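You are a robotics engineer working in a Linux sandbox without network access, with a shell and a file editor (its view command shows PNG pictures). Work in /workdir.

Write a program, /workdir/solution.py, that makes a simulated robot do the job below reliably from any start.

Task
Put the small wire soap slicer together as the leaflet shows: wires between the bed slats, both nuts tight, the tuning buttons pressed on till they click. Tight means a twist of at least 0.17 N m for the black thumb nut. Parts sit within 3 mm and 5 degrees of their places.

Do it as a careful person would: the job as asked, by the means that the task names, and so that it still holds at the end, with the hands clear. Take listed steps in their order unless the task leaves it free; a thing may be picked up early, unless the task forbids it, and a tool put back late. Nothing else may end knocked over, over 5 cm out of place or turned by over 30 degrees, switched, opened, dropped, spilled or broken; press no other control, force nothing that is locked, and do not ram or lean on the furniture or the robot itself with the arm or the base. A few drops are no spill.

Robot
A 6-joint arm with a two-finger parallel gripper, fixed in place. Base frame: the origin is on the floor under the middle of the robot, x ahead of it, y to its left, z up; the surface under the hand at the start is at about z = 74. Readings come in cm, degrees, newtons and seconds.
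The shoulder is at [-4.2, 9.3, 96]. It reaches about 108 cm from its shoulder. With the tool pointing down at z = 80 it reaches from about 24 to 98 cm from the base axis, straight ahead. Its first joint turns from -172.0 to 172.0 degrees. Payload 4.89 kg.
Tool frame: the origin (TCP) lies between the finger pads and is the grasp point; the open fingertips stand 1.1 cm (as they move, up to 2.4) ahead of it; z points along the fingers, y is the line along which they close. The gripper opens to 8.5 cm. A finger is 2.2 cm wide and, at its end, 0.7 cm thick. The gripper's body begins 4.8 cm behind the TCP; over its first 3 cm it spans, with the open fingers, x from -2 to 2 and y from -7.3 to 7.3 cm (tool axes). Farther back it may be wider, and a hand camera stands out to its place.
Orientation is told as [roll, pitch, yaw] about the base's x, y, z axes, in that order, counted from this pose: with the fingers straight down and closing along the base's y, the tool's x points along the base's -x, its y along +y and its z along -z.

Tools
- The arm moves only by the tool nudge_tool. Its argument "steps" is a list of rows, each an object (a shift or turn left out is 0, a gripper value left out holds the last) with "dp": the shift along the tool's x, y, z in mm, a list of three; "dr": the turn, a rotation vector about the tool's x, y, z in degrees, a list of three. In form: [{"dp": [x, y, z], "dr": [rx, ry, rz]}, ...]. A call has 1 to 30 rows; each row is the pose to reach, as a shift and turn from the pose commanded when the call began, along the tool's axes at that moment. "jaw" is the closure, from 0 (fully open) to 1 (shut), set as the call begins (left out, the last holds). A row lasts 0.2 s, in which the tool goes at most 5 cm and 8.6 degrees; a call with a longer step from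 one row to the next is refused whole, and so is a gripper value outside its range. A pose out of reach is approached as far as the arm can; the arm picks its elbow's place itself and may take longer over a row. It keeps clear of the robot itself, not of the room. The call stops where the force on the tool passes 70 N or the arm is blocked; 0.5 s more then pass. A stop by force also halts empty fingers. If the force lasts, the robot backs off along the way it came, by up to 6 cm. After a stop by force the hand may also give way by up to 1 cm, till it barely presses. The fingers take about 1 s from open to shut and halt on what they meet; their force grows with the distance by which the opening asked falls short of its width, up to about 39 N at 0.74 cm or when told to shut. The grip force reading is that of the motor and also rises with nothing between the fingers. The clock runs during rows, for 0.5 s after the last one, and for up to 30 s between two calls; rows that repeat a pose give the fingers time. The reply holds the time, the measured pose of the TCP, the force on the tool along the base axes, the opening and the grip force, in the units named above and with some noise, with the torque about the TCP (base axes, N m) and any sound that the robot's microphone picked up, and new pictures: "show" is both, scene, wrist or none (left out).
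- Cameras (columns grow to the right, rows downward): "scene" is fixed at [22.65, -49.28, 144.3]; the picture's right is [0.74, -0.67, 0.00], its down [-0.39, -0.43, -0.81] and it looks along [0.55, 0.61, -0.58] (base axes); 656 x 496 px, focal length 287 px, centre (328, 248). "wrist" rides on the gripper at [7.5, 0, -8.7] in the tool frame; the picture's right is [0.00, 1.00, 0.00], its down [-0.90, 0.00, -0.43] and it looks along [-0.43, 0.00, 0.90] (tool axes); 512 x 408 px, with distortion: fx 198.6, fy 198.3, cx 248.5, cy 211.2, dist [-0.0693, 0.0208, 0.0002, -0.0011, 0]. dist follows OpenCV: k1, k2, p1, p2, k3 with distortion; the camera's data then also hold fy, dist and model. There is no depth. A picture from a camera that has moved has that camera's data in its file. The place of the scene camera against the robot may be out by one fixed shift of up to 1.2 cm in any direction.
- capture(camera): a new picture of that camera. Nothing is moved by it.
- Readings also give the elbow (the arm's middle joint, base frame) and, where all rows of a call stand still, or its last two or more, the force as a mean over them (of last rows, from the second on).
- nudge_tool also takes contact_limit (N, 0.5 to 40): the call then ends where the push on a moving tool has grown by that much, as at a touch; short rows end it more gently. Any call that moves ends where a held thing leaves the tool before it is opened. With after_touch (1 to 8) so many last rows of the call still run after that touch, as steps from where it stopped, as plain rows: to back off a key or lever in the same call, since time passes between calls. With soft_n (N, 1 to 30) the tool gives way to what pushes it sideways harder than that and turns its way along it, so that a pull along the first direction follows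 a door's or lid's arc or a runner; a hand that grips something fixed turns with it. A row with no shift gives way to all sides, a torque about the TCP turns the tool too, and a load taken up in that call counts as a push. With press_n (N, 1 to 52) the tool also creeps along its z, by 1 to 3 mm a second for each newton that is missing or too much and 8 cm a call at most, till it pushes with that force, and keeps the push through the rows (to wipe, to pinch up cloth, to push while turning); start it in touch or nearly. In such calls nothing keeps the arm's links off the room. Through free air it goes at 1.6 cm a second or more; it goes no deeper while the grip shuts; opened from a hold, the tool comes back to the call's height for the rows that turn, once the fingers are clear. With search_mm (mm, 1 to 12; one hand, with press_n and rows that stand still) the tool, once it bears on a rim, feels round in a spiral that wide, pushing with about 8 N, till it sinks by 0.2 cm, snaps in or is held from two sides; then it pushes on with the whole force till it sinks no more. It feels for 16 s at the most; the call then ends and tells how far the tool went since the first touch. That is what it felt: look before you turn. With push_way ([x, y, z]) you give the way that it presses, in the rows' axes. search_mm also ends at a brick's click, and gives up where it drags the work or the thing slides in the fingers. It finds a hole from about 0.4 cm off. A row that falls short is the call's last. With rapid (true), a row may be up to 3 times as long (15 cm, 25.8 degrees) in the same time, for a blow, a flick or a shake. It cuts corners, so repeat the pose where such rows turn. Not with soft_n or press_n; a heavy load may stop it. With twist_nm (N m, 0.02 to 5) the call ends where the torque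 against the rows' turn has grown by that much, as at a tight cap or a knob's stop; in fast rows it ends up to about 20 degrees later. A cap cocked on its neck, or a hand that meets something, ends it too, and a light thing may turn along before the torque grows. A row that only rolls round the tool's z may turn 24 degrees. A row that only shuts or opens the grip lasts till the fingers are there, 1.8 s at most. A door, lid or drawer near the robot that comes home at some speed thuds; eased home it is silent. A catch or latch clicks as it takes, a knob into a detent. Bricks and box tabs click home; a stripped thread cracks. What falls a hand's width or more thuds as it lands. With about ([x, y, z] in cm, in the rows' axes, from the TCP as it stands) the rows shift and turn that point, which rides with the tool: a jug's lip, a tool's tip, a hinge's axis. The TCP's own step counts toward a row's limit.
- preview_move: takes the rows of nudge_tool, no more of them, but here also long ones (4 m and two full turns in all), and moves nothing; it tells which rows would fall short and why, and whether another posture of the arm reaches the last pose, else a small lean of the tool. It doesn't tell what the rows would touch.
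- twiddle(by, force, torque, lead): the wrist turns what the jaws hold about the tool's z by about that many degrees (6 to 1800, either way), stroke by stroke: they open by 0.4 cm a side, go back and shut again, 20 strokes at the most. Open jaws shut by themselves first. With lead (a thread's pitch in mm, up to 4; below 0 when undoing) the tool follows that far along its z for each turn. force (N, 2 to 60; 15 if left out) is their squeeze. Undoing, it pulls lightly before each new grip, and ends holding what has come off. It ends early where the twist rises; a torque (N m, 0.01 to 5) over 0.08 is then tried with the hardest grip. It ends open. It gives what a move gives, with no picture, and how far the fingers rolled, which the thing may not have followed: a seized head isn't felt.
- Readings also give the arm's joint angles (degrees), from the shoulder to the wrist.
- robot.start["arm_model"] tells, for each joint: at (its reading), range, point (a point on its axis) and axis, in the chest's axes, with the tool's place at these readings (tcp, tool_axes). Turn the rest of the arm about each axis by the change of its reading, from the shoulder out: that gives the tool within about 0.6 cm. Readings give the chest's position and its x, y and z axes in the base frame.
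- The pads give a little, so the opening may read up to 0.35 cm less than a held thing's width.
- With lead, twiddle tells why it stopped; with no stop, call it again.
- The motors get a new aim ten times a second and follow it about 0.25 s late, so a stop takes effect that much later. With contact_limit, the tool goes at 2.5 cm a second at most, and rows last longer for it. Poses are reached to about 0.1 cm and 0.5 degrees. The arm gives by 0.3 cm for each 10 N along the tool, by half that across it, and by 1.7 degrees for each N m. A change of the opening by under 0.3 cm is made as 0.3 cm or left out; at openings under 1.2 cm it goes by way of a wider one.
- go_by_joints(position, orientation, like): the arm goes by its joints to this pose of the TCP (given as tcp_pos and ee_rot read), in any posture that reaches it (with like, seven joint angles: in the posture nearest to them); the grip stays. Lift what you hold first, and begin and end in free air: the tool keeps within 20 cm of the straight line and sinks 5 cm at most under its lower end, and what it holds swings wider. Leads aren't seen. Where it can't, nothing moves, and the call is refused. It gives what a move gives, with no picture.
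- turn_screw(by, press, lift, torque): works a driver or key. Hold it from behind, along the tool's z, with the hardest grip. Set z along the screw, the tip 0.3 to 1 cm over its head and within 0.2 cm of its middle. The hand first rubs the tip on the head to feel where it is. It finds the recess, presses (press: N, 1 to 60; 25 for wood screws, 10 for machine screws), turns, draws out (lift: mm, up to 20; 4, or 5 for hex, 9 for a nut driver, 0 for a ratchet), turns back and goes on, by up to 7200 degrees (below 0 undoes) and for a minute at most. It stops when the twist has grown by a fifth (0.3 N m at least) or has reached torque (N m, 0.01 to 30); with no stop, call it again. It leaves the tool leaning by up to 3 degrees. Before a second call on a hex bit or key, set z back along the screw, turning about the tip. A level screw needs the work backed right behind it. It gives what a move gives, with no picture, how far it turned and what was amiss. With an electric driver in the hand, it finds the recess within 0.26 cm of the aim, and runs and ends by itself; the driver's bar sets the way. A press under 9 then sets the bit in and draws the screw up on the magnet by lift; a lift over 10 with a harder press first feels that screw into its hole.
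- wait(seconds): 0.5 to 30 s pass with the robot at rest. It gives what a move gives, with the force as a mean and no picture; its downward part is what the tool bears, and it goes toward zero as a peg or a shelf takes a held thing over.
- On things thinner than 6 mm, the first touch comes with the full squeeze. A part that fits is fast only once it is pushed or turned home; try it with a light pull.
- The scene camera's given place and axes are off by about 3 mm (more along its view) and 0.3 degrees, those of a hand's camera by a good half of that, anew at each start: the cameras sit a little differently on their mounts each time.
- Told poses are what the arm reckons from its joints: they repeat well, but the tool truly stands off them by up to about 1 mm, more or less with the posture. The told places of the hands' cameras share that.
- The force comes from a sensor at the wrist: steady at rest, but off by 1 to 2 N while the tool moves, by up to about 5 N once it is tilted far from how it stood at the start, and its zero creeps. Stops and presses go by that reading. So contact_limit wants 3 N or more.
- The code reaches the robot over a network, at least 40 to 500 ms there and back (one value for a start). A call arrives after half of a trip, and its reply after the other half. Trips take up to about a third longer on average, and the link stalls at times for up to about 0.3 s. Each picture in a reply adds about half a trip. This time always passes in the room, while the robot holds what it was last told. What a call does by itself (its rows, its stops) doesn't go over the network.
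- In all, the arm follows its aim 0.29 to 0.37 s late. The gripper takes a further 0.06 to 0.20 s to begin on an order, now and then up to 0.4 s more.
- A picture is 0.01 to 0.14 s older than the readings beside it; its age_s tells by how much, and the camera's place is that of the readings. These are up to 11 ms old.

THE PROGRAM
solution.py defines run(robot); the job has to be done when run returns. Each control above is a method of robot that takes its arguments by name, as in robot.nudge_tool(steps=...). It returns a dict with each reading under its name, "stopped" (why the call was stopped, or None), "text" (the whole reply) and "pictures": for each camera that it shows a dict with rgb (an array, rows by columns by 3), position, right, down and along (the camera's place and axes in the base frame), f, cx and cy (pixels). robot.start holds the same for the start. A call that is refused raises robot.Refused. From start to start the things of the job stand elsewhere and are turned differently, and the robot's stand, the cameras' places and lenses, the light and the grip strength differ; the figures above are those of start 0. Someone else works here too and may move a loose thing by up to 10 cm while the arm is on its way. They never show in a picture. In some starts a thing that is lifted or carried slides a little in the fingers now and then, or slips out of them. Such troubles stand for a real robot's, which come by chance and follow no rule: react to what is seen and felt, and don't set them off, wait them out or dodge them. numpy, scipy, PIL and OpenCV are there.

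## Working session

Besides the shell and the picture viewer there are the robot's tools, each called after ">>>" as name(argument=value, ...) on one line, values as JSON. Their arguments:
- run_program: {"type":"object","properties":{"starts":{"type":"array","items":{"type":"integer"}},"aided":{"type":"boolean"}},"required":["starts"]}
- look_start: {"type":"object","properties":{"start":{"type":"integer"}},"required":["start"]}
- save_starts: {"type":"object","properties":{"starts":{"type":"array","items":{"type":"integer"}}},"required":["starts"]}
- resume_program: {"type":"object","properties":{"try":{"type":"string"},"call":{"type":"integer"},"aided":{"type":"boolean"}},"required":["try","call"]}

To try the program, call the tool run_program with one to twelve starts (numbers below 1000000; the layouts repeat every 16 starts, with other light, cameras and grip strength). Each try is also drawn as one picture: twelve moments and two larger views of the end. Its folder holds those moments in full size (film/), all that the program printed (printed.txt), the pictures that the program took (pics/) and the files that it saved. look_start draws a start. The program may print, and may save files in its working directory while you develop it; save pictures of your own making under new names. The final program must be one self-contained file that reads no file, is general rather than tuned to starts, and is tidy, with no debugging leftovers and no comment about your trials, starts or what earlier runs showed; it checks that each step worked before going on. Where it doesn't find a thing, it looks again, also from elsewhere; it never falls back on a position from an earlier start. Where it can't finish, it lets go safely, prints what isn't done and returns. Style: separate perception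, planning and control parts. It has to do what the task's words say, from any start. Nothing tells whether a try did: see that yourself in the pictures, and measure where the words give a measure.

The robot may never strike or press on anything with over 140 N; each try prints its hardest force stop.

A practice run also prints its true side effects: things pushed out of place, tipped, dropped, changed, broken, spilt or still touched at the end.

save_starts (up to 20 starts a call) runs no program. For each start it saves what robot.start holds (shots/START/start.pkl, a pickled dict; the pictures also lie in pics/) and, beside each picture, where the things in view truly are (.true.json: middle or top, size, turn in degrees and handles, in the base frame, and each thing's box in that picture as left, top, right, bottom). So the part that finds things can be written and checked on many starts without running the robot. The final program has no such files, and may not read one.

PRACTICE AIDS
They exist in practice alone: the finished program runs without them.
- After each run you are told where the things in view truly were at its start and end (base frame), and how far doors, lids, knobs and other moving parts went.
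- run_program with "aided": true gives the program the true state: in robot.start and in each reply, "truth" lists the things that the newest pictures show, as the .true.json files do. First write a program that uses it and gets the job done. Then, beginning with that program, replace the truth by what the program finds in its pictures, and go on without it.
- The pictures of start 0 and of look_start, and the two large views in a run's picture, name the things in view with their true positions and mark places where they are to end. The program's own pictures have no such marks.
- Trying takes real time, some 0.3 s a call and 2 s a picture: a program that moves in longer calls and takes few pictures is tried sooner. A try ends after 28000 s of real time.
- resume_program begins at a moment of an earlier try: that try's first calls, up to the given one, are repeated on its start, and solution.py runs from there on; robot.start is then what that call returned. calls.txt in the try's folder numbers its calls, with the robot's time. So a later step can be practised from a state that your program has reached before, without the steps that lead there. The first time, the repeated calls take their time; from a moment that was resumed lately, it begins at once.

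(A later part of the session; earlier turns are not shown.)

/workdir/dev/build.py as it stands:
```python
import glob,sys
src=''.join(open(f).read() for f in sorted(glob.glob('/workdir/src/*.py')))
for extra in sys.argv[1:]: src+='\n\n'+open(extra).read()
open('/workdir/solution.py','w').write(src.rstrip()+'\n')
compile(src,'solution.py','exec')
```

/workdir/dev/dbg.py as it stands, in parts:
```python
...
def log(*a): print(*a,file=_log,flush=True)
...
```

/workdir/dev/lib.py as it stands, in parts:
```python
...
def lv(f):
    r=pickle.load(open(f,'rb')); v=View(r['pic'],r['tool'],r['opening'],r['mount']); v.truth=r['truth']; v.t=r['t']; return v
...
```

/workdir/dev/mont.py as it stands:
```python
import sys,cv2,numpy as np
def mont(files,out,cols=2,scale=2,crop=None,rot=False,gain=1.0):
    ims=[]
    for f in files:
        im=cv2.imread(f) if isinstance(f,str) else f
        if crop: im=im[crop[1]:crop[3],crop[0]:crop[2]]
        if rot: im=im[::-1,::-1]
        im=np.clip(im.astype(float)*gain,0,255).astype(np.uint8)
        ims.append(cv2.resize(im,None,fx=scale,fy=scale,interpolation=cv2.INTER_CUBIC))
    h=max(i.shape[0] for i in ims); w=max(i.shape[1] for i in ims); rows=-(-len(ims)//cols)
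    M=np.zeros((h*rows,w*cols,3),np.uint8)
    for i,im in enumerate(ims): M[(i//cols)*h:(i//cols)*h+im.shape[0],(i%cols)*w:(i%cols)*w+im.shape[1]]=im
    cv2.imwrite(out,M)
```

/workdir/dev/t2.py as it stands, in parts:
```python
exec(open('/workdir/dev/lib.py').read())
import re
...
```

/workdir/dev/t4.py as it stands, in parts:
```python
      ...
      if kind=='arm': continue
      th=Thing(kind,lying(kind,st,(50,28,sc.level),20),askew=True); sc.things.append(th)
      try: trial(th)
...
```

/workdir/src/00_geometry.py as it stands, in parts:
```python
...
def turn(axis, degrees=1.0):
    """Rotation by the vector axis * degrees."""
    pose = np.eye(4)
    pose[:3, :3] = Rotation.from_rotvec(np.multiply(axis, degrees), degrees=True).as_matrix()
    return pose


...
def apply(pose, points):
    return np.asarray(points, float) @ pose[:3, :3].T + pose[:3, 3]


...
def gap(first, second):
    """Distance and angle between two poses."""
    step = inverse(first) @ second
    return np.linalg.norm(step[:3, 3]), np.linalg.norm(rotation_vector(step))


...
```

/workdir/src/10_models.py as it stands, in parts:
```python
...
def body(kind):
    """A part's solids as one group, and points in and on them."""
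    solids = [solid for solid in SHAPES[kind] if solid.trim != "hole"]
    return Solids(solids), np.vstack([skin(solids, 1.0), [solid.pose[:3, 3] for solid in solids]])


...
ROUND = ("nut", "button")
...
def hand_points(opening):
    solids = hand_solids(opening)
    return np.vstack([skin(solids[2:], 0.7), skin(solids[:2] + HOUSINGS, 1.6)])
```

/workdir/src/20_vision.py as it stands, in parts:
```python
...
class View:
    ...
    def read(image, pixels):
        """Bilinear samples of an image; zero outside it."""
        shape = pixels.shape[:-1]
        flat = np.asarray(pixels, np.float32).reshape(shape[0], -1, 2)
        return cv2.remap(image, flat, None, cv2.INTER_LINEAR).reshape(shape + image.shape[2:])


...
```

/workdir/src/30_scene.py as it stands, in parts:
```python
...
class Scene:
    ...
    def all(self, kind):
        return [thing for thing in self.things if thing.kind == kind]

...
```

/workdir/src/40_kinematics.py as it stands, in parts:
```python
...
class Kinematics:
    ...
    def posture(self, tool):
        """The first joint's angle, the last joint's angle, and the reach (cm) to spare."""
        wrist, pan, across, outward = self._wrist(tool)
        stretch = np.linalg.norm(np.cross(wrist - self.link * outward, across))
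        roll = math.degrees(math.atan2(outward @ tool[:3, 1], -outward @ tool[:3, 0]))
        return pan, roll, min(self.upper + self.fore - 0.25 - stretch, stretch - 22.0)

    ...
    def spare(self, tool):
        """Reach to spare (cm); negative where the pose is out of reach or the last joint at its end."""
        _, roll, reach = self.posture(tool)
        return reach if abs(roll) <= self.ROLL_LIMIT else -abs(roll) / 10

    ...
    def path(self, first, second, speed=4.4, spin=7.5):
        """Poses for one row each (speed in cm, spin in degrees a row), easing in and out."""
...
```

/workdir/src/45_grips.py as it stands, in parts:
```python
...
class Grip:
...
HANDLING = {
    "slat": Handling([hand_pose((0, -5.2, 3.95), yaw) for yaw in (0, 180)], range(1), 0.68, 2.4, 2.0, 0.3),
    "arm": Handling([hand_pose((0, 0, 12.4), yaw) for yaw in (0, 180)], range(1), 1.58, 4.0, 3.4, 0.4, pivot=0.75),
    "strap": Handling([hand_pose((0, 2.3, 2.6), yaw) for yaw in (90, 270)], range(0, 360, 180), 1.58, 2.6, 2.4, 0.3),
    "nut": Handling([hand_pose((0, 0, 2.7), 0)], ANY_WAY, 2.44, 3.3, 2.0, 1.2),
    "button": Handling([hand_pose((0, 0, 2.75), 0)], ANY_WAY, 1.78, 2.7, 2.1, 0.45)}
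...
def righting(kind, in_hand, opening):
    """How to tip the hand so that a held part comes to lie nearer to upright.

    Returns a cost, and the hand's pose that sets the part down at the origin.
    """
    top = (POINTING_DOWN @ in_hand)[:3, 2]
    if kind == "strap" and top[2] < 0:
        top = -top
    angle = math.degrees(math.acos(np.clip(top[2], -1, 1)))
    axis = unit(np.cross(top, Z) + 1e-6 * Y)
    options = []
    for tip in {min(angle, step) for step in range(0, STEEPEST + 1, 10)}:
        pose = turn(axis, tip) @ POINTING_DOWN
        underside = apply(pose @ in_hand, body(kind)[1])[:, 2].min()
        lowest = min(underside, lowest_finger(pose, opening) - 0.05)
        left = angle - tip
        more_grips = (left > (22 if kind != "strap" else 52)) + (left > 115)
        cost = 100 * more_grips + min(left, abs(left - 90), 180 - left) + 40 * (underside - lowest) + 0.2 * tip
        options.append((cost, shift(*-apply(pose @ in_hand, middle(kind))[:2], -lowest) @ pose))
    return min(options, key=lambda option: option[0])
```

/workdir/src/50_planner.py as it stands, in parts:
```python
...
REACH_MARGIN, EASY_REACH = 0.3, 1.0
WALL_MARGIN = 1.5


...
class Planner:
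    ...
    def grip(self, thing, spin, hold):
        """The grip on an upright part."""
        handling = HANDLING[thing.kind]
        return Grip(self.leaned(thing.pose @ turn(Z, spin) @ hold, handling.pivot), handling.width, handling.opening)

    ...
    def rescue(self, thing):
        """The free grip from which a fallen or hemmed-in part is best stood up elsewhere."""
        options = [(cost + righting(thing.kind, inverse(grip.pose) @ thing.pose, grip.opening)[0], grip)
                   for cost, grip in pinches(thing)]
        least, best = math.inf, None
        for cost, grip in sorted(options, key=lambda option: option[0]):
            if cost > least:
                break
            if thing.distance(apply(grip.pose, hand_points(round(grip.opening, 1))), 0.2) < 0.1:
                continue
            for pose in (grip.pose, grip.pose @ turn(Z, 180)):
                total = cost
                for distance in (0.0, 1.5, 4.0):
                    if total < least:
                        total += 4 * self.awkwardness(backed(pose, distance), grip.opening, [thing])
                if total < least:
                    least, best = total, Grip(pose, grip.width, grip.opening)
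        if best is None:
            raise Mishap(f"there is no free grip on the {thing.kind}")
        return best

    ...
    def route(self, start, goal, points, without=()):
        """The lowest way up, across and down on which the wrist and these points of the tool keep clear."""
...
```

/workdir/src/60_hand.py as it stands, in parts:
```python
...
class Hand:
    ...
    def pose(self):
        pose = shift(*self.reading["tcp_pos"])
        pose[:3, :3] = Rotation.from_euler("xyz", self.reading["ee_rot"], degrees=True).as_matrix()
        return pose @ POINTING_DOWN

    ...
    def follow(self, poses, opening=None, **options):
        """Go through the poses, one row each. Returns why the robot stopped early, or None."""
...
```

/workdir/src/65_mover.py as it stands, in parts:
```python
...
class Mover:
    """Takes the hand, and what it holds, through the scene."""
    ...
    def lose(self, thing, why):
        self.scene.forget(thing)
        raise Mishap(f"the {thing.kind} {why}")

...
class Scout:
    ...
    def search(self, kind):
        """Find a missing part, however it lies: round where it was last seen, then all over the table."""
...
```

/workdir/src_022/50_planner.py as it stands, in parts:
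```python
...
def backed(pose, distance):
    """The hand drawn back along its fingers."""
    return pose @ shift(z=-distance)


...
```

```bash
cd /workdir && python - <<'E'
s=open('/workdir/src/50_planner.py').read()
s=s.replace("WALL_MARGIN = 1.5\n","WALL_MARGIN = 3.0\n")
a=s.index("            for pose in (grip.pose, grip.pose @ turn(Z, 180)):"); b=s.index("        if best is None:")
s=s[:a]+'''            for pose in (grip.pose, grip.pose @ turn(Z, 180)):
                way = [backed(pose, distance) for distance in (0.0, 1.5, 4.0)]
                if all(self.kinematics.spare(step) > 0 and self.room(step, grip.opening, [thing]) > -0.05
                       for step in way):
                    room = min(self.room(step, grip.opening, [thing], 0.35) for step in way)
                    total = cost + 120 * (0.35 - room) + abs(self.kinematics.posture(pose)[1]) / 30
                    if total < least:
                        least, best = total, Grip(pose, grip.width, grip.opening)
'''+s[b:]
open('/workdir/src/50_planner.py','w').write(s)
s=open('/workdir/dev/t4.py').read()
s=s.replace("(50,28,sc.level)","(28,44,sc.level)")
open('/workdir/dev/t4.py','w').write(s)
E
python dev/t4.py
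```

```text
[92.400 23.650 73.740 | yaw 21.60 lean 0.00] [91.411 25.930 76.331 | yaw 111.52 lean 175.00] [9.516 4.652] [91.133 26.206 80.814 | yaw 111.52 lean 175.00]
['[52.120 59.710 85.750 | yaw -137.90 lean 180.00]', '[91.133 26.206 85.750 | yaw 111.52 lean 175.00]', '[91.133 26.206 80.814 | yaw 111.52 lean 175.00]']
[87.650 30.750 73.740 | yaw 147.70 lean 0.00] [86.421 28.806 76.340 | yaw -122.30 lean 180.00] [12.614  3.283] [86.421 28.806 80.840 | yaw -122.30 lean 180.00]
['[52.120 59.710 85.750 | yaw -137.90 lean 180.00]', '[86.421 28.806 85.750 | yaw -122.30 lean 180.00]', '[86.421 28.806 80.840 | yaw -122.30 lean 180.00]']
['[43.732 65.358 81.568 | yaw 109.76 lean 180.00]', '[43.732 65.358 89.568 | yaw -130.24 lean 180.00]', '[43.732 65.358 83.568 | yaw -40.24 lean 180.00]'] 0.24480915069580078
button lean 91 -> pick tilt 20 w1.78 room 0.38 mid in hand [ 0.5 -0.  -0.1] | end tilt 20 part lean 91 drop 0.00 moved 4 1.3s 0.1s
slat lean 0 -> pick tilt 10 w0.68 room 0.45 mid in hand [-0.47  5.2  -0.5 ] | end tilt 10 part lean 0 drop 0.00 moved 28 0.6s 0.2s
slat lean 90 -> pick tilt 40 w0.90 room 0.41 mid in hand [-1.53 -1.45 -1.99] | end tilt 0 part lean 90 drop 0.00 moved 28 1.1s 0.2s
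slat lean 90 -> pick tilt 30 w0.68 room 0.45 mid in hand [-0.87  5.2  -0.2 ] | end tilt 40 part lean 20 drop -0.00 moved 25 0.1s 0.2s
slat 165.0 there is no free grip on the slat
strap lean 0 -> pick tilt 10 w6.98 room 0.45 mid in hand [ 0.  -0.  -0.4] | end tilt 10 part lean 0 drop 0.00 moved 24 0.3s 0.2s
strap lean 90 -> pick tilt 40 w6.98 room 0.45 mid in hand [-0.   0.  -0.1] | end tilt 40 part lean 170 drop 0.03 moved 24 0.1s 0.2s
nut lean 0 -> pick tilt 10 w2.44 room 0.44 mid in hand [ 0.04  0.   -0.45] | end tilt 10 part lean 0 drop 0.00 moved 16 0.8s 0.1s
nut lean 38 -> pick tilt 26 w2.44 room 0.18 mid in hand [-0.38 -0.    0.12] | end tilt 29 part lean 0 drop 0.00 moved 19 1.8s 0.1s
nut lean 90 -> pick tilt 10 w1.50 room 0.45 mid in hand [-0.  -0.  -0.7] | end tilt 0 part lean 90 drop 0.00 moved 19 0.3s 0.1s
nut lean 180 -> pick tilt 40 w2.44 room 0.38 mid in hand [ 0.34  0.   -0.29] | end tilt 40 part lean 100 drop 0.00 moved 16 0.3s 0.1s
button lean 0 -> pick tilt 10 w1.78 room 0.45 mid in hand [ 0.  -0.  -0.4] | end tilt 10 part lean 0 drop 0.00 moved 16 1.1s 0.1s
button lean 90 -> pick tilt 10 w1.50 room 0.40 mid in hand [-0.  -0.  -0.7] | end tilt 0 part lean 90 drop 0.00 moved 19 0.2s 0.1s
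button lean 180 -> pick tilt 30 w1.78 room 0.45 mid in hand [-0.   0.  -0.1] | end tilt 40 part lean 110 drop 0.00 moved 17 0.8s 0.1s
```

```bash
cd /workdir && sed -i 's/(28,44,sc.level)/(62,33,sc.level+0.8)/' dev/t4.py && python dev/t4.py | tail -13
cat > dev/drop.py <<'E'
# practice harness: lets go of some parts in mid-air, to exercise the recovery
import random as _rnd
_plan={}
_travel=Mover.travel
def _travel2(self,goal,opening=None):
    t=self.held
    if t and self.grip.opening==HANDLING[t.kind].opening and _plan.get(t.kind,0)>0 and gap(self.hand.aim,goal)[0]>12 and not t.askew:
        _plan[t.kind]-=1
        pts=np.vstack([hand_points(round(self.hand.opening,1)),apply(self.in_hand,body(t.kind)[1])])
        way=[self.hand.aim]+self.planner.route(self.hand.aim,goal,pts,[t])
        rows=sum((self.hand.kinematics.path(a,b) for a,b in zip(way[:-2],way[1:-1])),[])
        k=_R.randint(max(1,len(rows)//3),len(rows))
        log('DROP',t.kind,k,len(rows))
        self.hand.follow(rows[:max(1,k-2)])
        self.hand.follow(rows[max(1,k-2):k+1] or [self.hand.aim],opening=self.grip.opening+1)
        self.held.pose=self.hand.pose@self.in_hand; self.held=None
        self.lose(t,'slipped from the fingers')
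    _travel(self,goal,opening)
Mover.travel=_travel2
_run2=run
def run(robot):
    global _R
    _R=_rnd.Random(int(np.asarray(robot.start['pictures']['wrist']['rgb']).sum()))
    _plan.update(slat=2,arm=1,strap=1,nut=2,button=3)
    _run2(robot)
E
cat > dev/sum.py <<'E'
import sys,re,glob
for d in sorted(sum((glob.glob('/workdir/runs/%s*'%a) for a in sys.argv[1:]),[])):
    L=open(d+'/log.txt').read().split('\n'); out=[d.split('/')[-1]]; kind=''; lo=[]
    for i,l in enumerate(L):
        if l.startswith('mount'): out.append(l)
        elif l.startswith('> install'):
            k=l.split()[2]
            if k!=kind: out.append('\n '+k); kind=k
            out.append('|')
        elif l.startswith('< lower_onto'):
            v=re.findall(r'-?\d+\.?\d*',l); out.append('%s(%d,%d)'%(v[0],round(float(v[1])*100),round(float(v[2])*100)))
        elif l.startswith('< start_thread') and 'False' in l: out.append('NOTHREAD')
        elif 'search_mm' in l: out.append('FEEL')
        elif l.startswith('DROP'): out.append('DROP')
        elif l.startswith('< resolve'): out.append('res%s%s/%s'%(l.split()[2][0],re.findall(r'-?\d+\.?\d*',l)[2],re.findall(r'-?\d+\.?\d*',l)[-1]))
        elif l.startswith('< tighten'): out.append('T'+l.split()[2])
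        elif l.startswith('< press_button'): out.append('click' if 'True' in l else 'NOCLICK')
        elif l.startswith(('> search','> set_down','> find_frame','> draw','> stand_up','> let_go')): out.append(l.split()[1].upper())
        elif l.startswith('!') and not L[i-1].startswith('!'): out.append('!'+l[l.index('(')+2:][:60].rstrip("')"))
        elif 'heard' in l and 'snap' not in l: out.append(l[l.index('heard'):][:12])
        elif l.startswith('  fit') and '-l' in sys.argv:
            s=float(re.search(r' s(\d\.\d+)',l)[1])
            if s<0.6: out.append('low:%s%s=%.2f'%(l.split("'")[1],re.search(r"\] \[([\d, ]+)\]",l)[1],s))
    print(' '.join(out))
E
python dev/build.py dev/dbg.py
```

```text
slat lean 0 -> pick tilt 0 w0.68 room 0.45 mid in hand [ 0.   5.2 -0.5] | end tilt 0 part lean 0 drop -0.00 moved 0 0.1s 0.1s
slat lean 90 -> pick tilt 40 w0.68 room 0.43 mid in hand [ 0.77  5.2  -0.06] | end tilt 40 part lean 10 drop 0.00 moved 1 0.1s 0.1s
slat lean 90 -> pick tilt 40 w0.68 room 0.43 mid in hand [-0.77  5.2  -0.06] | end tilt 40 part lean 10 drop 0.00 moved 1 0.1s 0.1s
slat lean 165 -> pick tilt 40 w2.60 room 0.45 mid in hand [-0.04 -0.    1.77] | end tilt 30 part lean 95 drop 0.00 moved 4 0.2s 0.1s
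strap lean 0 -> pick tilt 0 w6.98 room 0.42 mid in hand [-0.   0.  -0.7] | end tilt 0 part lean 0 drop 0.01 moved 0 0.0s 0.1s
strap lean 90 -> pick tilt 40 w6.98 room 0.45 mid in hand [-0.  -0.  -0.1] | end tilt 40 part lean 10 drop 0.03 moved 1 0.1s 0.1s
nut lean 0 -> pick tilt 0 w2.44 room 0.45 mid in hand [-0.    0.   -0.45] | end tilt 0 part lean 0 drop 0.00 moved 0 0.5s 0.1s
nut lean 38 -> pick tilt 30 w2.44 room 0.43 mid in hand [ 0.03 -0.   -0.45] | end tilt 8 part lean 0 drop 0.00 moved 0 0.1s 0.1s
nut lean 90 -> pick tilt 40 w2.44 room 0.45 mid in hand [ 0.19 -0.   -0.24] | end tilt 40 part lean 10 drop 0.00 moved 1 0.1s 0.1s
nut lean 180 -> pick tilt 40 w2.44 room 0.45 mid in hand [-0.34 -0.   -0.29] | end tilt 40 part lean 100 drop 0.00 moved 1 0.9s 0.1s
button lean 0 -> pick tilt 0 w1.78 room 0.45 mid in hand [-0.   0.  -0.7] | end tilt 0 part lean 0 drop 0.00 moved 0 0.5s 0.1s
button lean 90 -> pick tilt 40 w1.78 room 0.45 mid in hand [ 0.   0.  -0.1] | end tilt 40 part lean 10 drop 0.00 moved 1 0.1s 0.1s
button lean 180 -> pick tilt 40 w1.78 room 0.45 mid in hand [-0.5 -0.  -0.4] | end tilt 30 part lean 110 drop 0.06 moved 1 0.3s 0.1s
```

```bash
cd /workdir && python - <<'E'
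s=open('/workdir/src/45_grips.py').read()
s=s.replace('''        cost = 100 * more_grips + min(left, abs(left - 90), 180 - left) + 40 * (underside - lowest) + 0.2 * tip
        options''','''        on_end = 0.0 if kind in ROUND else abs((pose @ in_hand)[2, 1])
        cost = 100 * more_grips + min(left, abs(left - 90), 180 - left) + 200 * on_end ** 2
        cost += 40 * (underside - lowest) + 0.2 * tip
        options''')
open('/workdir/src/45_grips.py','w').write(s)
E
python dev/t4.py | tail -13 | head -5; python dev/build.py dev/dbg.py
```

```text
slat lean 0 -> pick tilt 0 w0.68 room 0.45 mid in hand [ 0.   5.2 -0.5] | end tilt 0 part lean 0 drop -0.00 moved 0 0.1s 0.1s
slat lean 90 -> pick tilt 40 w0.68 room 0.43 mid in hand [ 0.77  5.2  -0.06] | end tilt 40 part lean 10 drop 0.00 moved 1 0.1s 0.1s
slat lean 90 -> pick tilt 40 w0.68 room 0.43 mid in hand [-0.77  5.2  -0.06] | end tilt 40 part lean 10 drop 0.00 moved 1 0.1s 0.1s
slat lean 165 -> pick tilt 10 w2.60 room 0.45 mid in hand [ 1.12 -0.    0.66] | end tilt 0 part lean 175 drop 0.00 moved 1 0.2s 0.1s
strap lean 0 -> pick tilt 0 w6.98 room 0.42 mid in hand [-0.   0.  -0.7] | end tilt 0 part lean 0 drop 0.01 moved 0 0.0s 0.1s
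```

>>> run_program(starts=[52,56,57,61])

```text
start 52: the program ran to its end; ended at 974 s after 414 calls; force stops 0; side effects: none; picture: runs/025_start52/film.png
truly, at the start (base frame, cm): slicer frame middle [41.6, 64.4, 76.8], turned -145.0 degrees; four wire arm middle [18.8, 92.0, 81.0], turned -63.0 degrees; bed slat middle [61.1, 51.7, 76.7], turned -45.0 degrees; bed slat middle [64.4, 48.4, 76.7], turned -45.0 degrees; bed slat middle [67.7, 45.1, 76.7], turned -45.0 degrees; bed slat middle [71.0, 41.8, 76.7], turned -45.0 degrees; bed slat middle [74.4, 38.4, 76.7], turned -45.0 degrees; bearing strap middle [54.8, 26.8, 75.0], turned -8.0 degrees; bearing strap middle [66.7, 18.4, 74.4], turned -142.0 degrees; tuning button middle [5.9, 82.6, 75.5], turned -46.0 degrees; tuning button middle [9.7, 78.6, 75.5], turned -46.0 degrees; tuning button middle [14.5, 73.8, 75.5], turned 123.0 degrees; tuning button middle [17.3, 70.7, 75.5], turned -46.0 degrees; black thumb nut middle [53.1, 40.2, 75.5], turned 44.0 degrees; black thumb nut middle [63.8, 30.5, 75.5], turned -117.0 degrees; slicer parts board middle [63.0, 40.4, 74.4], turned -45.0 degrees
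truly, at the end (base frame, cm): slicer frame middle [41.6, 64.4, 76.8], turned -145.0 degrees; four wire arm middle [40.6, 65.9, 82.8], turned -145.0 degrees; bed slat middle [45.4, 68.9, 78.1], turned -145.0 degrees; bed slat middle [43.1, 67.2, 78.1], turned -145.0 degrees; bed slat middle [40.8, 65.5, 78.1], turned -145.0 degrees; bed slat middle [38.4, 63.9, 78.1], turned -145.0 degrees; bed slat middle [36.1, 62.3, 78.1], turned -145.0 degrees; bearing strap middle [54.3, 64.4, 78.4], turned 35.0 degrees; bearing strap middle [37.3, 52.5, 78.4], turned 35.0 degrees; tuning button middle [32.4, 70.0, 79.7], turned -56.0 degrees; tuning button middle [34.8, 71.7, 79.7], turned -56.0 degrees; tuning button middle [37.1, 73.3, 79.7], turned 98.0 degrees; tuning button middle [39.4, 75.0, 79.7], turned -71.0 degrees; black thumb nut middle [55.8, 62.3, 79.6], turned 21.0 degrees; black thumb nut middle [38.8, 50.3, 79.6], turned 3.0 degrees; soap slicer leaflet middle [63.0, 81.4, 87.3], turned -40.0 degrees
Trying again: the slat is not where it was.
The slicer is assembled.

start 56: the program ran to its end; ended at 971 s after 377 calls; force stops 0; side effects: none; picture: runs/025_start56/film.png
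truly, at the start (base frame, cm): slicer frame middle [52.2, 59.6, 76.8], turned -53.0 degrees; four wire arm middle [37.3, 86.4, 81.0], turned -45.0 degrees; bed slat middle [75.2, 51.7, 76.7], turned -45.0 degrees; bed slat middle [78.5, 48.4, 76.7], turned -45.0 degrees; bed slat middle [81.8, 45.1, 76.7], turned -45.0 degrees; bed slat middle [85.2, 41.8, 76.7], turned -45.0 degrees; bed slat middle [88.5, 38.4, 76.7], turned -45.0 degrees; bearing strap middle [92.5, 23.6, 74.4], turned 22.0 degrees; bearing strap middle [87.7, 30.7, 74.4], turned -32.0 degrees; tuning button middle [23.8, 82.3, 75.5], turned -93.0 degrees; tuning button middle [25.2, 78.3, 75.5], turned -45.0 degrees; tuning button middle [29.1, 74.4, 75.5], turned -45.0 degrees; tuning button middle [33.0, 70.5, 75.5], turned -45.0 degrees; black thumb nut middle [65.5, 40.7, 75.5], turned -45.0 degrees; black thumb nut middle [77.5, 28.7, 75.5], turned -45.0 degrees; slicer parts board middle [77.1, 40.4, 74.4], turned -45.0 degrees
truly, at the end (base frame, cm): slicer frame middle [52.1, 59.7, 76.8], turned -53.0 degrees; four wire arm middle [50.7, 58.6, 82.8], turned -53.0 degrees; bed slat middle [47.6, 63.4, 78.1], turned -54.0 degrees; bed slat middle [49.3, 61.1, 78.1], turned -53.0 degrees; bed slat middle [51.0, 58.8, 78.1], turned -54.0 degrees; bed slat middle [52.7, 56.6, 78.1], turned -53.0 degrees; bed slat middle [54.4, 54.3, 78.1], turned -53.0 degrees; bearing strap middle [64.2, 55.7, 78.4], turned -53.0 degrees; bearing strap middle [51.7, 72.4, 78.4], turned 126.0 degrees; tuning button middle [46.8, 50.4, 79.7], turned 169.0 degrees; tuning button middle [45.1, 52.7, 79.7], turned -9.0 degrees; tuning button middle [43.4, 54.9, 79.7], turned -8.0 degrees; tuning button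 middle [41.7, 57.2, 79.7], turned -23.0 degrees; black thumb nut middle [53.8, 73.9, 79.6], turned 25.0 degrees; black thumb nut middle [66.2, 57.2, 79.6], turned -13.0 degrees; slicer arm board middle [34.6, 83.7, 74.4], turned -45.0 degrees
The slicer is assembled.

start 57: the program ran to its end; ended at 963 s after 375 calls; force stops 0; side effects: none; picture: runs/025_start57/film.png
truly, at the start (base frame, cm): slicer frame middle [39.8, 51.1, 76.8], turned -162.0 degrees; four wire arm middle [18.6, 79.5, 81.0], turned -39.0 degrees; bed slat middle [61.1, 44.7, 76.7], turned -45.0 degrees; bed slat middle [64.4, 41.3, 76.7], turned -45.0 degrees; bed slat middle [67.7, 38.0, 76.7], turned -45.0 degrees; bed slat middle [71.0, 34.7, 76.7], turned -45.0 degrees; bed slat middle [74.4, 31.4, 76.7], turned -45.0 degrees; bearing strap middle [80.8, 24.2, 74.4], turned 83.0 degrees; bearing strap middle [53.7, 21.6, 75.1], turned 117.0 degrees; tuning button middle [3.5, 71.3, 75.5], turned 11.0 degrees; tuning button middle [7.5, 70.2, 75.5], turned -39.0 degrees; tuning button middle [11.8, 66.7, 75.5], turned -39.0 degrees; tuning button middle [16.1, 63.2, 75.5], turned -39.0 degrees; black thumb nut middle [51.3, 33.7, 75.5], turned -45.0 degrees; black thumb nut middle [63.4, 21.6, 75.5], turned -45.0 degrees; slicer parts board middle [63.0, 33.3, 74.4], turned -45.0 degrees
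truly, at the end (base frame, cm): slicer frame middle [39.8, 51.0, 76.8], turned -162.0 degrees; four wire arm middle [39.3, 52.6, 82.8], turned -162.0 degrees; bed slat middle [44.8, 54.0, 78.1], turned -162.0 degrees; bed slat middle [42.1, 53.1, 78.1], turned -162.0 degrees; bed slat middle [39.4, 52.3, 78.1], turned -162.0 degrees; bed slat middle [36.6, 51.4, 78.1], turned -163.0 degrees; bed slat middle [33.9, 50.6, 78.1], turned -162.0 degrees; bearing strap middle [32.2, 40.8, 78.4], turned -162.0 degrees; bearing strap middle [51.9, 47.2, 78.4], turned -162.0 degrees; tuning button middle [32.7, 59.0, 79.7], turned -17.0 degrees; tuning button middle [35.5, 59.9, 79.7], turned -66.0 degrees; tuning button middle [38.2, 60.8, 79.7], turned -66.0 degrees; tuning button middle [40.9, 61.7, 79.7], turned -80.0 degrees; black thumb nut middle [52.7, 44.8, 79.6], turned -82.0 degrees; black thumb nut middle [32.9, 38.4, 79.6], turned 56.0 degrees; slicer parts board middle [63.0, 33.3, 74.4], turned -45.0 degrees
The slicer is assembled.

start 61: the program ran to its end; ended at 1171 s after 475 calls; force stops 0; side effects: none; picture: runs/025_start61/film.png
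truly, at the start (base frame, cm): slicer frame middle [41.3, 57.6, 76.8], turned -38.0 degrees; four wire arm middle [17.5, 81.7, 81.0], turned -41.0 degrees; bed slat middle [60.7, 42.7, 76.7], turned -49.0 degrees; bed slat middle [63.8, 39.1, 76.7], turned -49.0 degrees; bed slat middle [66.9, 35.6, 76.7], turned -49.0 degrees; bed slat middle [70.0, 32.0, 76.7], turned -49.0 degrees; bed slat middle [73.1, 28.5, 76.7], turned -49.0 degrees; bearing strap middle [37.4, 36.9, 74.4], turned -169.0 degrees; bearing strap middle [55.8, 17.5, 75.2], turned -135.0 degrees; tuning button middle [6.9, 73.5, 75.5], turned -40.0 degrees; tuning button middle [11.1, 71.1, 75.5], turned -41.0 degrees; tuning button middle [15.2, 67.5, 75.5], turned -41.0 degrees; tuning button middle [20.5, 63.2, 75.5], turned -155.0 degrees; black thumb nut middle [50.3, 32.4, 75.5], turned -49.0 degrees; black thumb nut middle [62.6, 18.4, 75.5], turned 169.0 degrees; slicer arm board middle [20.1, 77.2, 74.4], turned -41.0 degrees
truly, at the end (base frame, cm): slicer frame middle [41.3, 57.7, 76.8], turned -38.0 degrees; four wire arm middle [40.3, 56.3, 82.8], turned -38.0 degrees; bed slat middle [36.0, 60.1, 78.1], turned -38.0 degrees; bed slat middle [38.2, 58.4, 78.1], turned -38.0 degrees; bed slat middle [40.5, 56.6, 78.1], turned -38.0 degrees; bed slat middle [42.8, 54.8, 78.1], turned -37.0 degrees; bed slat middle [45.0, 53.0, 78.1], turned -38.0 degrees; bearing strap middle [37.7, 69.8, 78.4], turned 142.0 degrees; bearing strap middle [54.0, 57.0, 78.4], turned -38.0 degrees; tuning button middle [38.6, 47.3, 79.7], turned 125.0 degrees; tuning button middle [36.4, 49.1, 79.7], turned -124.0 degrees; tuning button middle [34.1, 50.8, 79.7], turned -108.0 degrees; tuning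 button middle [31.9, 52.6, 79.7], turned -119.0 degrees; black thumb nut middle [39.2, 71.9, 79.6], turned 46.0 degrees; black thumb nut middle [55.6, 59.0, 79.6], turned -148.0 degrees; soap slicer leaflet middle [62.4, 75.5, 87.3], turned -43.0 degrees
Trying again: the nut is not where it was.
Trying again: the button slipped from the fingers.
Trying again: the button is not where it was.
Trying again: the button was not between the fingers.
The slicer is assembled.
```

```bash
cd /workdir && python dev/sum.py 025; grep -n -A40 "button slipped" runs/025_start61/log.txt | grep -v "    #" | cut -c1-200 | head -40; grep -h -A22 "^> inspect" runs/025_start56/log.txt | cut -c1-150
```

```text
025_start52 mount [-0.04  0.06  0.02 -0.4   0.21  0.07] missing [] 
 slat | !the slat is not where it was SEARCH resT74.70/0.0 0.05(0,-5) | -0.01(-3,-4) | -0.01(1,5) | 0.01(1,-2) | 0.02(-2,-5) 
 arm | -0.03(-1,0) 
 strap | -0.06(-1,0) | -0.07(-1,-2) 
 nut | 0.56(-2,-3) T0.33 | 0.52(8,0) T0.27 
 button | 0.15(1,1) click | 0.11(2,0) click | 0.13(5,-2) click | 0.11(-1,-2) click
025_start56 mount [ 0.01 -0.04 -0.05 -0.31  0.08 -0.23] missing [] 
 slat | -0.0(5,-1) | -0.0(-2,-2) | 0.02(2,-1) | 0.01(-2,0) | -0.01(-1,-2) 
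 arm | 0.02(-2,4) 
 strap | 0.1(0,5) | 0.02(3,2) 
 nut | 0.56(-3,-7) T0.27 | 0.57(-3,-2) T0.27 
 button | 0.69(4,-4) FEEL click | 0.78(8,-4) FEEL click | 0.11(-4,-3) click | 0.09(2,-6) click
025_start57 mount [ 0.05 -0.09 -0.2   0.21  0.04 -0.05] missing [] 
 slat | 0.02(3,-1) | 0.05(-1,4) | 0.69(-2,-1) 0.08(-1,0) | -0.01(-5,0) | 0.07(1,-5) 
 arm | 0.25(1,-2) 
 strap | -0.02(-8,4) | -0.01(-4,0) 
 nut | 0.54(-2,-2) T0.27 | 0.53(-6,3) T0.27 
 button | 0.12(3,-1) click | 0.12(2,2) click | 0.1(-1,0) click | 0.11(-2,-1) click
025_start61 mount [ 0.05 -0.22 -0.13 -0.02  0.06 -0.12] missing [] 
 slat | 0.64(1,7) 0.04(0,2) | -0.01(-1,-1) | 0.02(1,1) | 0.76(-3,-4) 0.87(2,12) FEEL | 0.01(3,-4) 
 arm | -0.04(-4,-3) 
 strap | -0.0(-1,0) | -0.0(-1,1) 
 nut | 0.56(3,7) T0.34 | !the nut is not where it was SEARCH resT74.70/0.0 0.55(3,3) T0.29 
 button | 0.11(2,-2) click | 0.12(-4,1) click | 0.09(-4,2) click | heard: thud' !the button slipped from the fingers SEARCH resT73.86/0.0 !the button is not where it was SEARCH resT73.87/0.0 !the button was not between the fingers SEARCH resT73.86/0.0 -0.08(4,-3) click
637:! lower_onto Mishap('the button slipped from the fingers')
638:! mount Mishap('the button slipped from the fingers')
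639-> search button
647-  fit ['frame'] [59, 60, 61] [ 0.03 -0.03  0.02 -0.05 -0.04 -0.06] s0.88 n3882 [41.46 57.63 73.88|-38.1 0.1]
648-> standing [29.837 54.631 89.615]
649-< standing ['button[25.73 58.20 73.87|-0.0 0.0]']
650-> examine button[25.73 58.20 73.87|-0.0 0.0]
658-> resolve button[25.73 58.20 73.87|-0.0 0.0]
659-> best_fit button
660-< best_fit 0.93 [25.72 58.20 73.86|-0.1 0.0]
661-< resolve True [25.72 58.20 73.86|-0.1 0.0] False
662-< search [25.72 58.20 73.86|-0.1 0.0]
663-> mount button[25.72 58.20 73.86|-0.1 0.0] [4.29 -9.80 4.85|0.0 0.0]
664-> pick button[25.72 58.20 73.86|-0.1 0.0]
667-  fit ['button'] [65] [ 0.53 -1.1  -0.    0.    0.   -0.  ] s1.00 n1 [26.25 57.11 73.87|-0.1 0.0]
670-  fit ['button'] [66] [0. 0. 0. 0. 0. 0.] s0.00 n0 [26.25 57.11 73.87|-0.1 0.0]
671-! pick Mishap('the button is not where it was')
672-! mount Mishap('the button is not where it was')
673-> search button
> inspect
    #371 954s nudge10 {'jaw': 0.0} z19.78 F[-0.3  0.2 -1.2] Tz0.02 w8.53 g0 
    #372 955s nudge1 {'show': 'wrist'} z19.79 F[-0.1  0.1 -0.8] Tz0.03 w8.53 g0 
    #373 960s nudge17 {'jaw': 0.0} z19.80 F[ 0.4  0.  -0.7] Tz0.03 w8.53 g0 
    #374 961s nudge1 {'show': 'wrist'} z19.80 F[ 0.4 -0.  -0.8] Tz0.03 w8.53 g0 
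    #375 965s nudge17 {'jaw': 0.0} z19.82 F[ 0.   0.1 -0.7] Tz0.03 w8.53 g0 
    #376 966s nudge1 {'show': 'wrist'} z19.82 F[ 0.2  0.1 -0.4] Tz0.04 w8.53 g0 
  fit ['frame'] [51, 52, 53] [ 0.01 -0.03  0.02  0.01  0.01 -0.04] s0.88 n4197 [52.02 59.73 73.79|-53.4 0.0]
  fit ['slat'] [51, 52, 53] [-0.   -0.02 -0.06  0.36  0.23  0.36] s0.89 n283 [54.32 54.32 75.94|-53.0 0.4]
  fit ['slat'] [51, 52, 53] [-0.    0.01 -0.07  0.66 -0.87 -0.31] s0.92 n282 [47.52 63.52 75.92|-53.7 1.1]
  fit ['slat'] [51, 52, 53] [ 0.    0.03 -0.01  0.48  0.47  0.09] s0.94 n249 [49.24 61.23 75.98|-53.3 0.7]
  fit ['slat'] [51, 52, 53] [-0.02  0.01 -0.08  0.47  0.78  0.13] s0.92 n221 [52.62 56.65 75.92|-53.2 0.9]
  fit ['slat'] [51, 52, 53] [ 0.01  0.01 -0.04 -0.06  0.15 -0.05] s0.94 n262 [50.94 58.92 75.95|-53.4 0.2]
  fit ['arm'] [51, 52, 53] [-0.01 -0.    0.02  0.04  0.01 -0.02] s0.93 n1102 [50.64 58.72 76.41|-53.4 0.1]
  fit ['button'] [51, 52, 53] [ 0.   -0.04 -0.06 -1.22  0.21  0.  ] s0.99 n114 [46.69 50.40 78.58|-23.4 1.2]
  fit ['button'] [51, 52, 53] [-0.    0.03 -0.07  1.   -0.09 -0.  ] s1.00 n114 [43.27 55.03 78.58|96.6 1.0]
  fit ['button'] [51, 52, 53] [-0.02  0.02 -0.07  0.57  0.58 -0.  ] s0.98 n114 [44.99 52.71 78.58|96.6 0.8]
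  fit ['button'] [51, 52, 53] [ 0.01  0.01 -0.06 -0.17 -0.67  0.  ] s0.98 n111 [41.59 57.34 78.58|81.6 0.7]
  fit ['nut'] [51, 52, 53] [-0.03  0.01  0.05 -0.27 -0.13  0.  ] s0.90 n65 [66.14 57.27 78.75|54.6 0.3]
  fit ['nut'] [51, 52, 53] [ 0.03 -0.03 -0.08  0.07 -0.29 -0.  ] s0.93 n111 [53.78 74.02 78.62|108.6 0.3]
  fit ['strap'] [51, 52, 53] [ 0.    0.04 -0.09 -0.39  0.16  0.03] s0.91 n144 [64.11 55.76 77.71|-53.3 0.4]
  fit ['strap'] [51, 52, 53] [-0.03  0.05 -0.06  0.49  0.17 -0.25] s0.91 n144 [51.69 72.49 77.73|-53.6 0.5]
    #377 971s nudge3  z22.77 F[ 0.9 -0.1 -0.7] Tz0.03 w8.53 g0 
```

```bash
cd /workdir && sed -n 664,760p runs/025_start61/log.txt | grep -v "^    #" | cut -c1-170 | head -60; cat > dev/v.py <<'E'
exec(open('/workdir/dev/lib.py').read())
d=glob.glob('/workdir/runs/'+sys.argv[1]+'*')[0]
ims=[np.clip(lv('%s/v%03d.pkl'%(d,int(n))).rgb[...,::-1]*1.3,0,255).astype(np.uint8) for n in sys.argv[2:]]
for im,n in zip(ims,sys.argv[2:]): cv2.putText(im,n,(5,20),0,0.7,(0,255,255),2)
while len(ims)%3 and len(ims)>3: ims.append(0*ims[0])
cv2.imwrite('/tmp/v.png',np.vstack([np.hstack(ims[i:i+3]) for i in range(0,len(ims),3)]))
E
python dev/v.py 025_start61 64 65 66
```

```text
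> pick button[25.72 58.20 73.86|-0.1 0.0]
  fit ['button'] [65] [ 0.53 -1.1  -0.    0.    0.   -0.  ] s1.00 n1 [26.25 57.11 73.87|-0.1 0.0]
  fit ['button'] [66] [0. 0. 0. 0. 0. 0.] s0.00 n0 [26.25 57.11 73.87|-0.1 0.0]
! pick Mishap('the button is not where it was')
! mount Mishap('the button is not where it was')
> search button
  fit ['frame'] [67, 68, 69] [-0.01 -0.03  0.05 -0.07 -0.06 -0.02] s0.87 n3929 [41.43 57.61 73.91|-38.1 0.1]
> standing [26.249 57.106 74.615]
< standing ['button[25.73 58.19 73.86|-0.0 0.0]', 'button[38.18 67.00 73.86|-0.0 0.0]']
> examine button[25.73 58.19 73.86|-0.0 0.0]
> resolve button[25.73 58.19 73.86|-0.0 0.0]
> best_fit button
< best_fit 0.93 [25.74 58.21 73.87|-0.1 0.0]
< resolve True [25.74 58.21 73.87|-0.1 0.0] False
< search [25.74 58.21 73.87|-0.1 0.0]
> mount button[25.74 58.21 73.87|-0.1 0.0] [4.29 -9.80 4.85|0.0 0.0]
> pick button[25.74 58.21 73.87|-0.1 0.0]
  fit ['button'] [73] [ 0.09 -0.1  -0.    0.   -0.    0.  ] s1.00 n5 [25.82 58.11 73.87|-0.1 0.0]
! pick Mishap('the button was not between the fingers')
! mount Mishap('the button was not between the fingers')
> search button
  fit ['frame'] [74, 75, 76] [-0.    0.01  0.03 -0.07 -0.01 -0.01] s0.88 n3995 [41.44 57.62 73.90|-38.1 0.1]
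> standing [25.822 58.109 74.615]
< standing ['button[25.73 58.20 73.87|-0.0 0.0]']
> examine button[25.73 58.20 73.87|-0.0 0.0]
> resolve button[25.73 58.20 73.87|-0.0 0.0]
> best_fit button
< best_fit 0.92 [25.73 58.21 73.86|-0.1 0.0]
< resolve True [25.73 58.21 73.86|-0.1 0.0] False
< search [25.73 58.21 73.86|-0.1 0.0]
> mount button[25.73 58.21 73.86|-0.1 0.0] [4.29 -9.80 4.85|0.0 0.0]
> pick button[25.73 58.21 73.86|-0.1 0.0]
  fit ['button'] [80] [-0.54  0.39 -0.   -0.   -0.   -0.  ] s0.83 n6 [25.20 58.60 73.87|-0.1 0.0]
> lower_onto [4.29 -9.80 4.85|30.0 0.0]
  fit ['button'] [81] [-0.34 -0.02 -0.04  0.01 -0.18 -0.  ] s1.00 n13 [38.39 47.32 80.82|-8.3 0.0]
  fit ['button'] [81] [-0.08 -0.01  0.18  0.01  0.17 -0.  ] s0.93 n14 [38.65 47.29 80.43|-8.3 0.4]
  fit ['frame'] [81] [-0.02  0.03  0.04 -0.01  0.03  0.11] s0.85 n1021 [41.44 57.66 73.91|-38.0 0.0]
< lower_onto -0.08 [ 0.04 -0.03 -0.08  0.   -0.01 -0.31]
> release
> press_button [4.29 -9.80 4.85|30.0 0.0]
```

View /tmp/v.png

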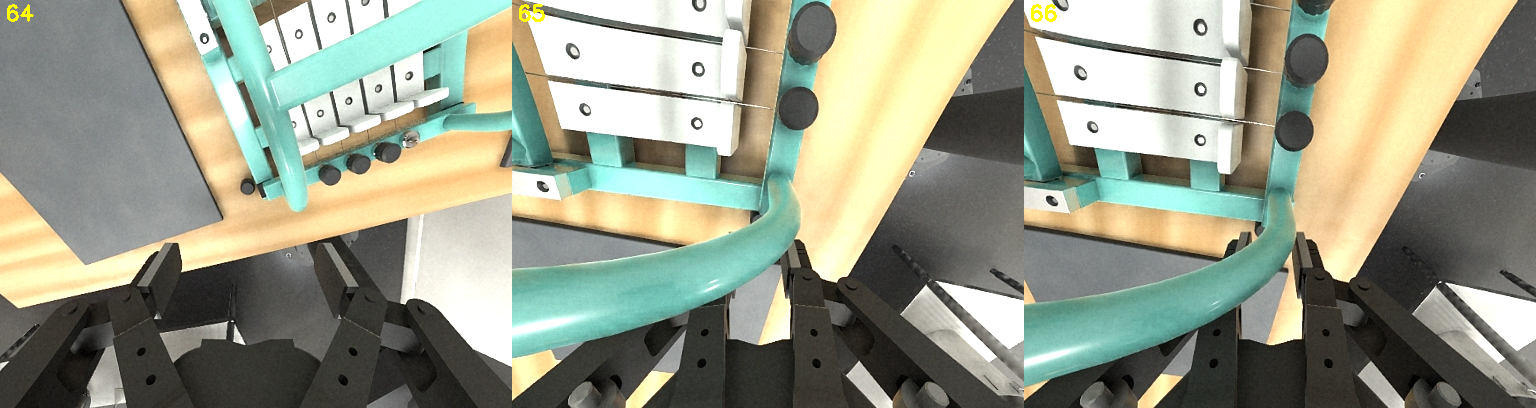

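```bash
cd /workdir && grep -n -B8 "! pick Mishap('the button was not" runs/025_start61/log.txt | cut -c1-250; grep -n -A8 "fit \['button'\] \[80\]" runs/025_start61/log.txt | cut -c1-200; python dev/v.py 025_start61 73 80 81
```

```text
698-> pick button[25.74 58.21 73.87|-0.1 0.0]
699-    #424 1058s nudge15 {'jaw': 0.68} z7.14 F[ 0.2 -0.2  0.3] Tz0.03 w2.72 g0 
700-    #425 1059s nudge1 {'show': 'wrist'} z7.16 F[ 0.2 -0.3  0.3] Tz0.03 w2.72 g0 
701-  fit ['button'] [73] [ 0.09 -0.1  -0.    0.   -0.    0.  ] s1.00 n5 [25.82 58.11 73.87|-0.1 0.0]
702-    #426 1060s nudge3  z4.96 F[-1.9 -1.3  8.8] Tz0.01 w2.75 g2 
703-    #427 1062s nudge5 {'contact_limit': 6} z4.97 F[ 0.2 -0.1  1.2] Tz0.04 w2.72 g0 ["stopped in row 3: the force on the tool changed by as much as was asked; the commanded pose now lies on the row's line, as far along as the tool got"]
704-    #428 1062s go_by  z4.97 F[ 0.1 -0.3  0.6] Tz0.04 w2.72 g0 
705-    #429 1064s nudge3  z7.09 F[-0.1 -0.4 -1. ] Tz0.00 w2.72 g0 
706:! pick Mishap('the button was not between the fingers')
737:  fit ['button'] [80] [-0.54  0.39 -0.   -0.   -0.   -0.  ] s0.83 n6 [25.20 58.60 73.87|-0.1 0.0]
738-    #447 1116s nudge3  z4.63 F[-0.3 -0.1  0.3] Tz0.03 w2.75 g0 
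739-    #448 1118s nudge5 {'contact_limit': 6} z2.65 F[ 0.3 -0.5 -0.2] Tz0.03 w2.75 g0 
740-    #449 1120s nudge3 {'jaw': 1.0} z2.65 F[ 0.3 -0.5 -0. ] Tz0.03 w1.76 g33 
741-    #450 1121s nudge3  z5.09 F[ 0.1 -0.3 -0.9] Tz-0.01 w1.76 g33 
742-> lower_onto [4.29 -9.80 4.85|30.0 0.0]
743-    #451 1128s nudge25  z17.66 F[-0.2 -0.3 -0.4] Tz0.00 w1.76 g33 
744-    #452 1130s nudge7  z9.63 F[0.2 0.  0.1] Tz0.03 w1.76 g33 
745-    #453 1131s nudge1 {'show': 'wrist'} z9.64 F[ 0.3 -0.2  0.4] Tz0.03 w1.76 g33 
```

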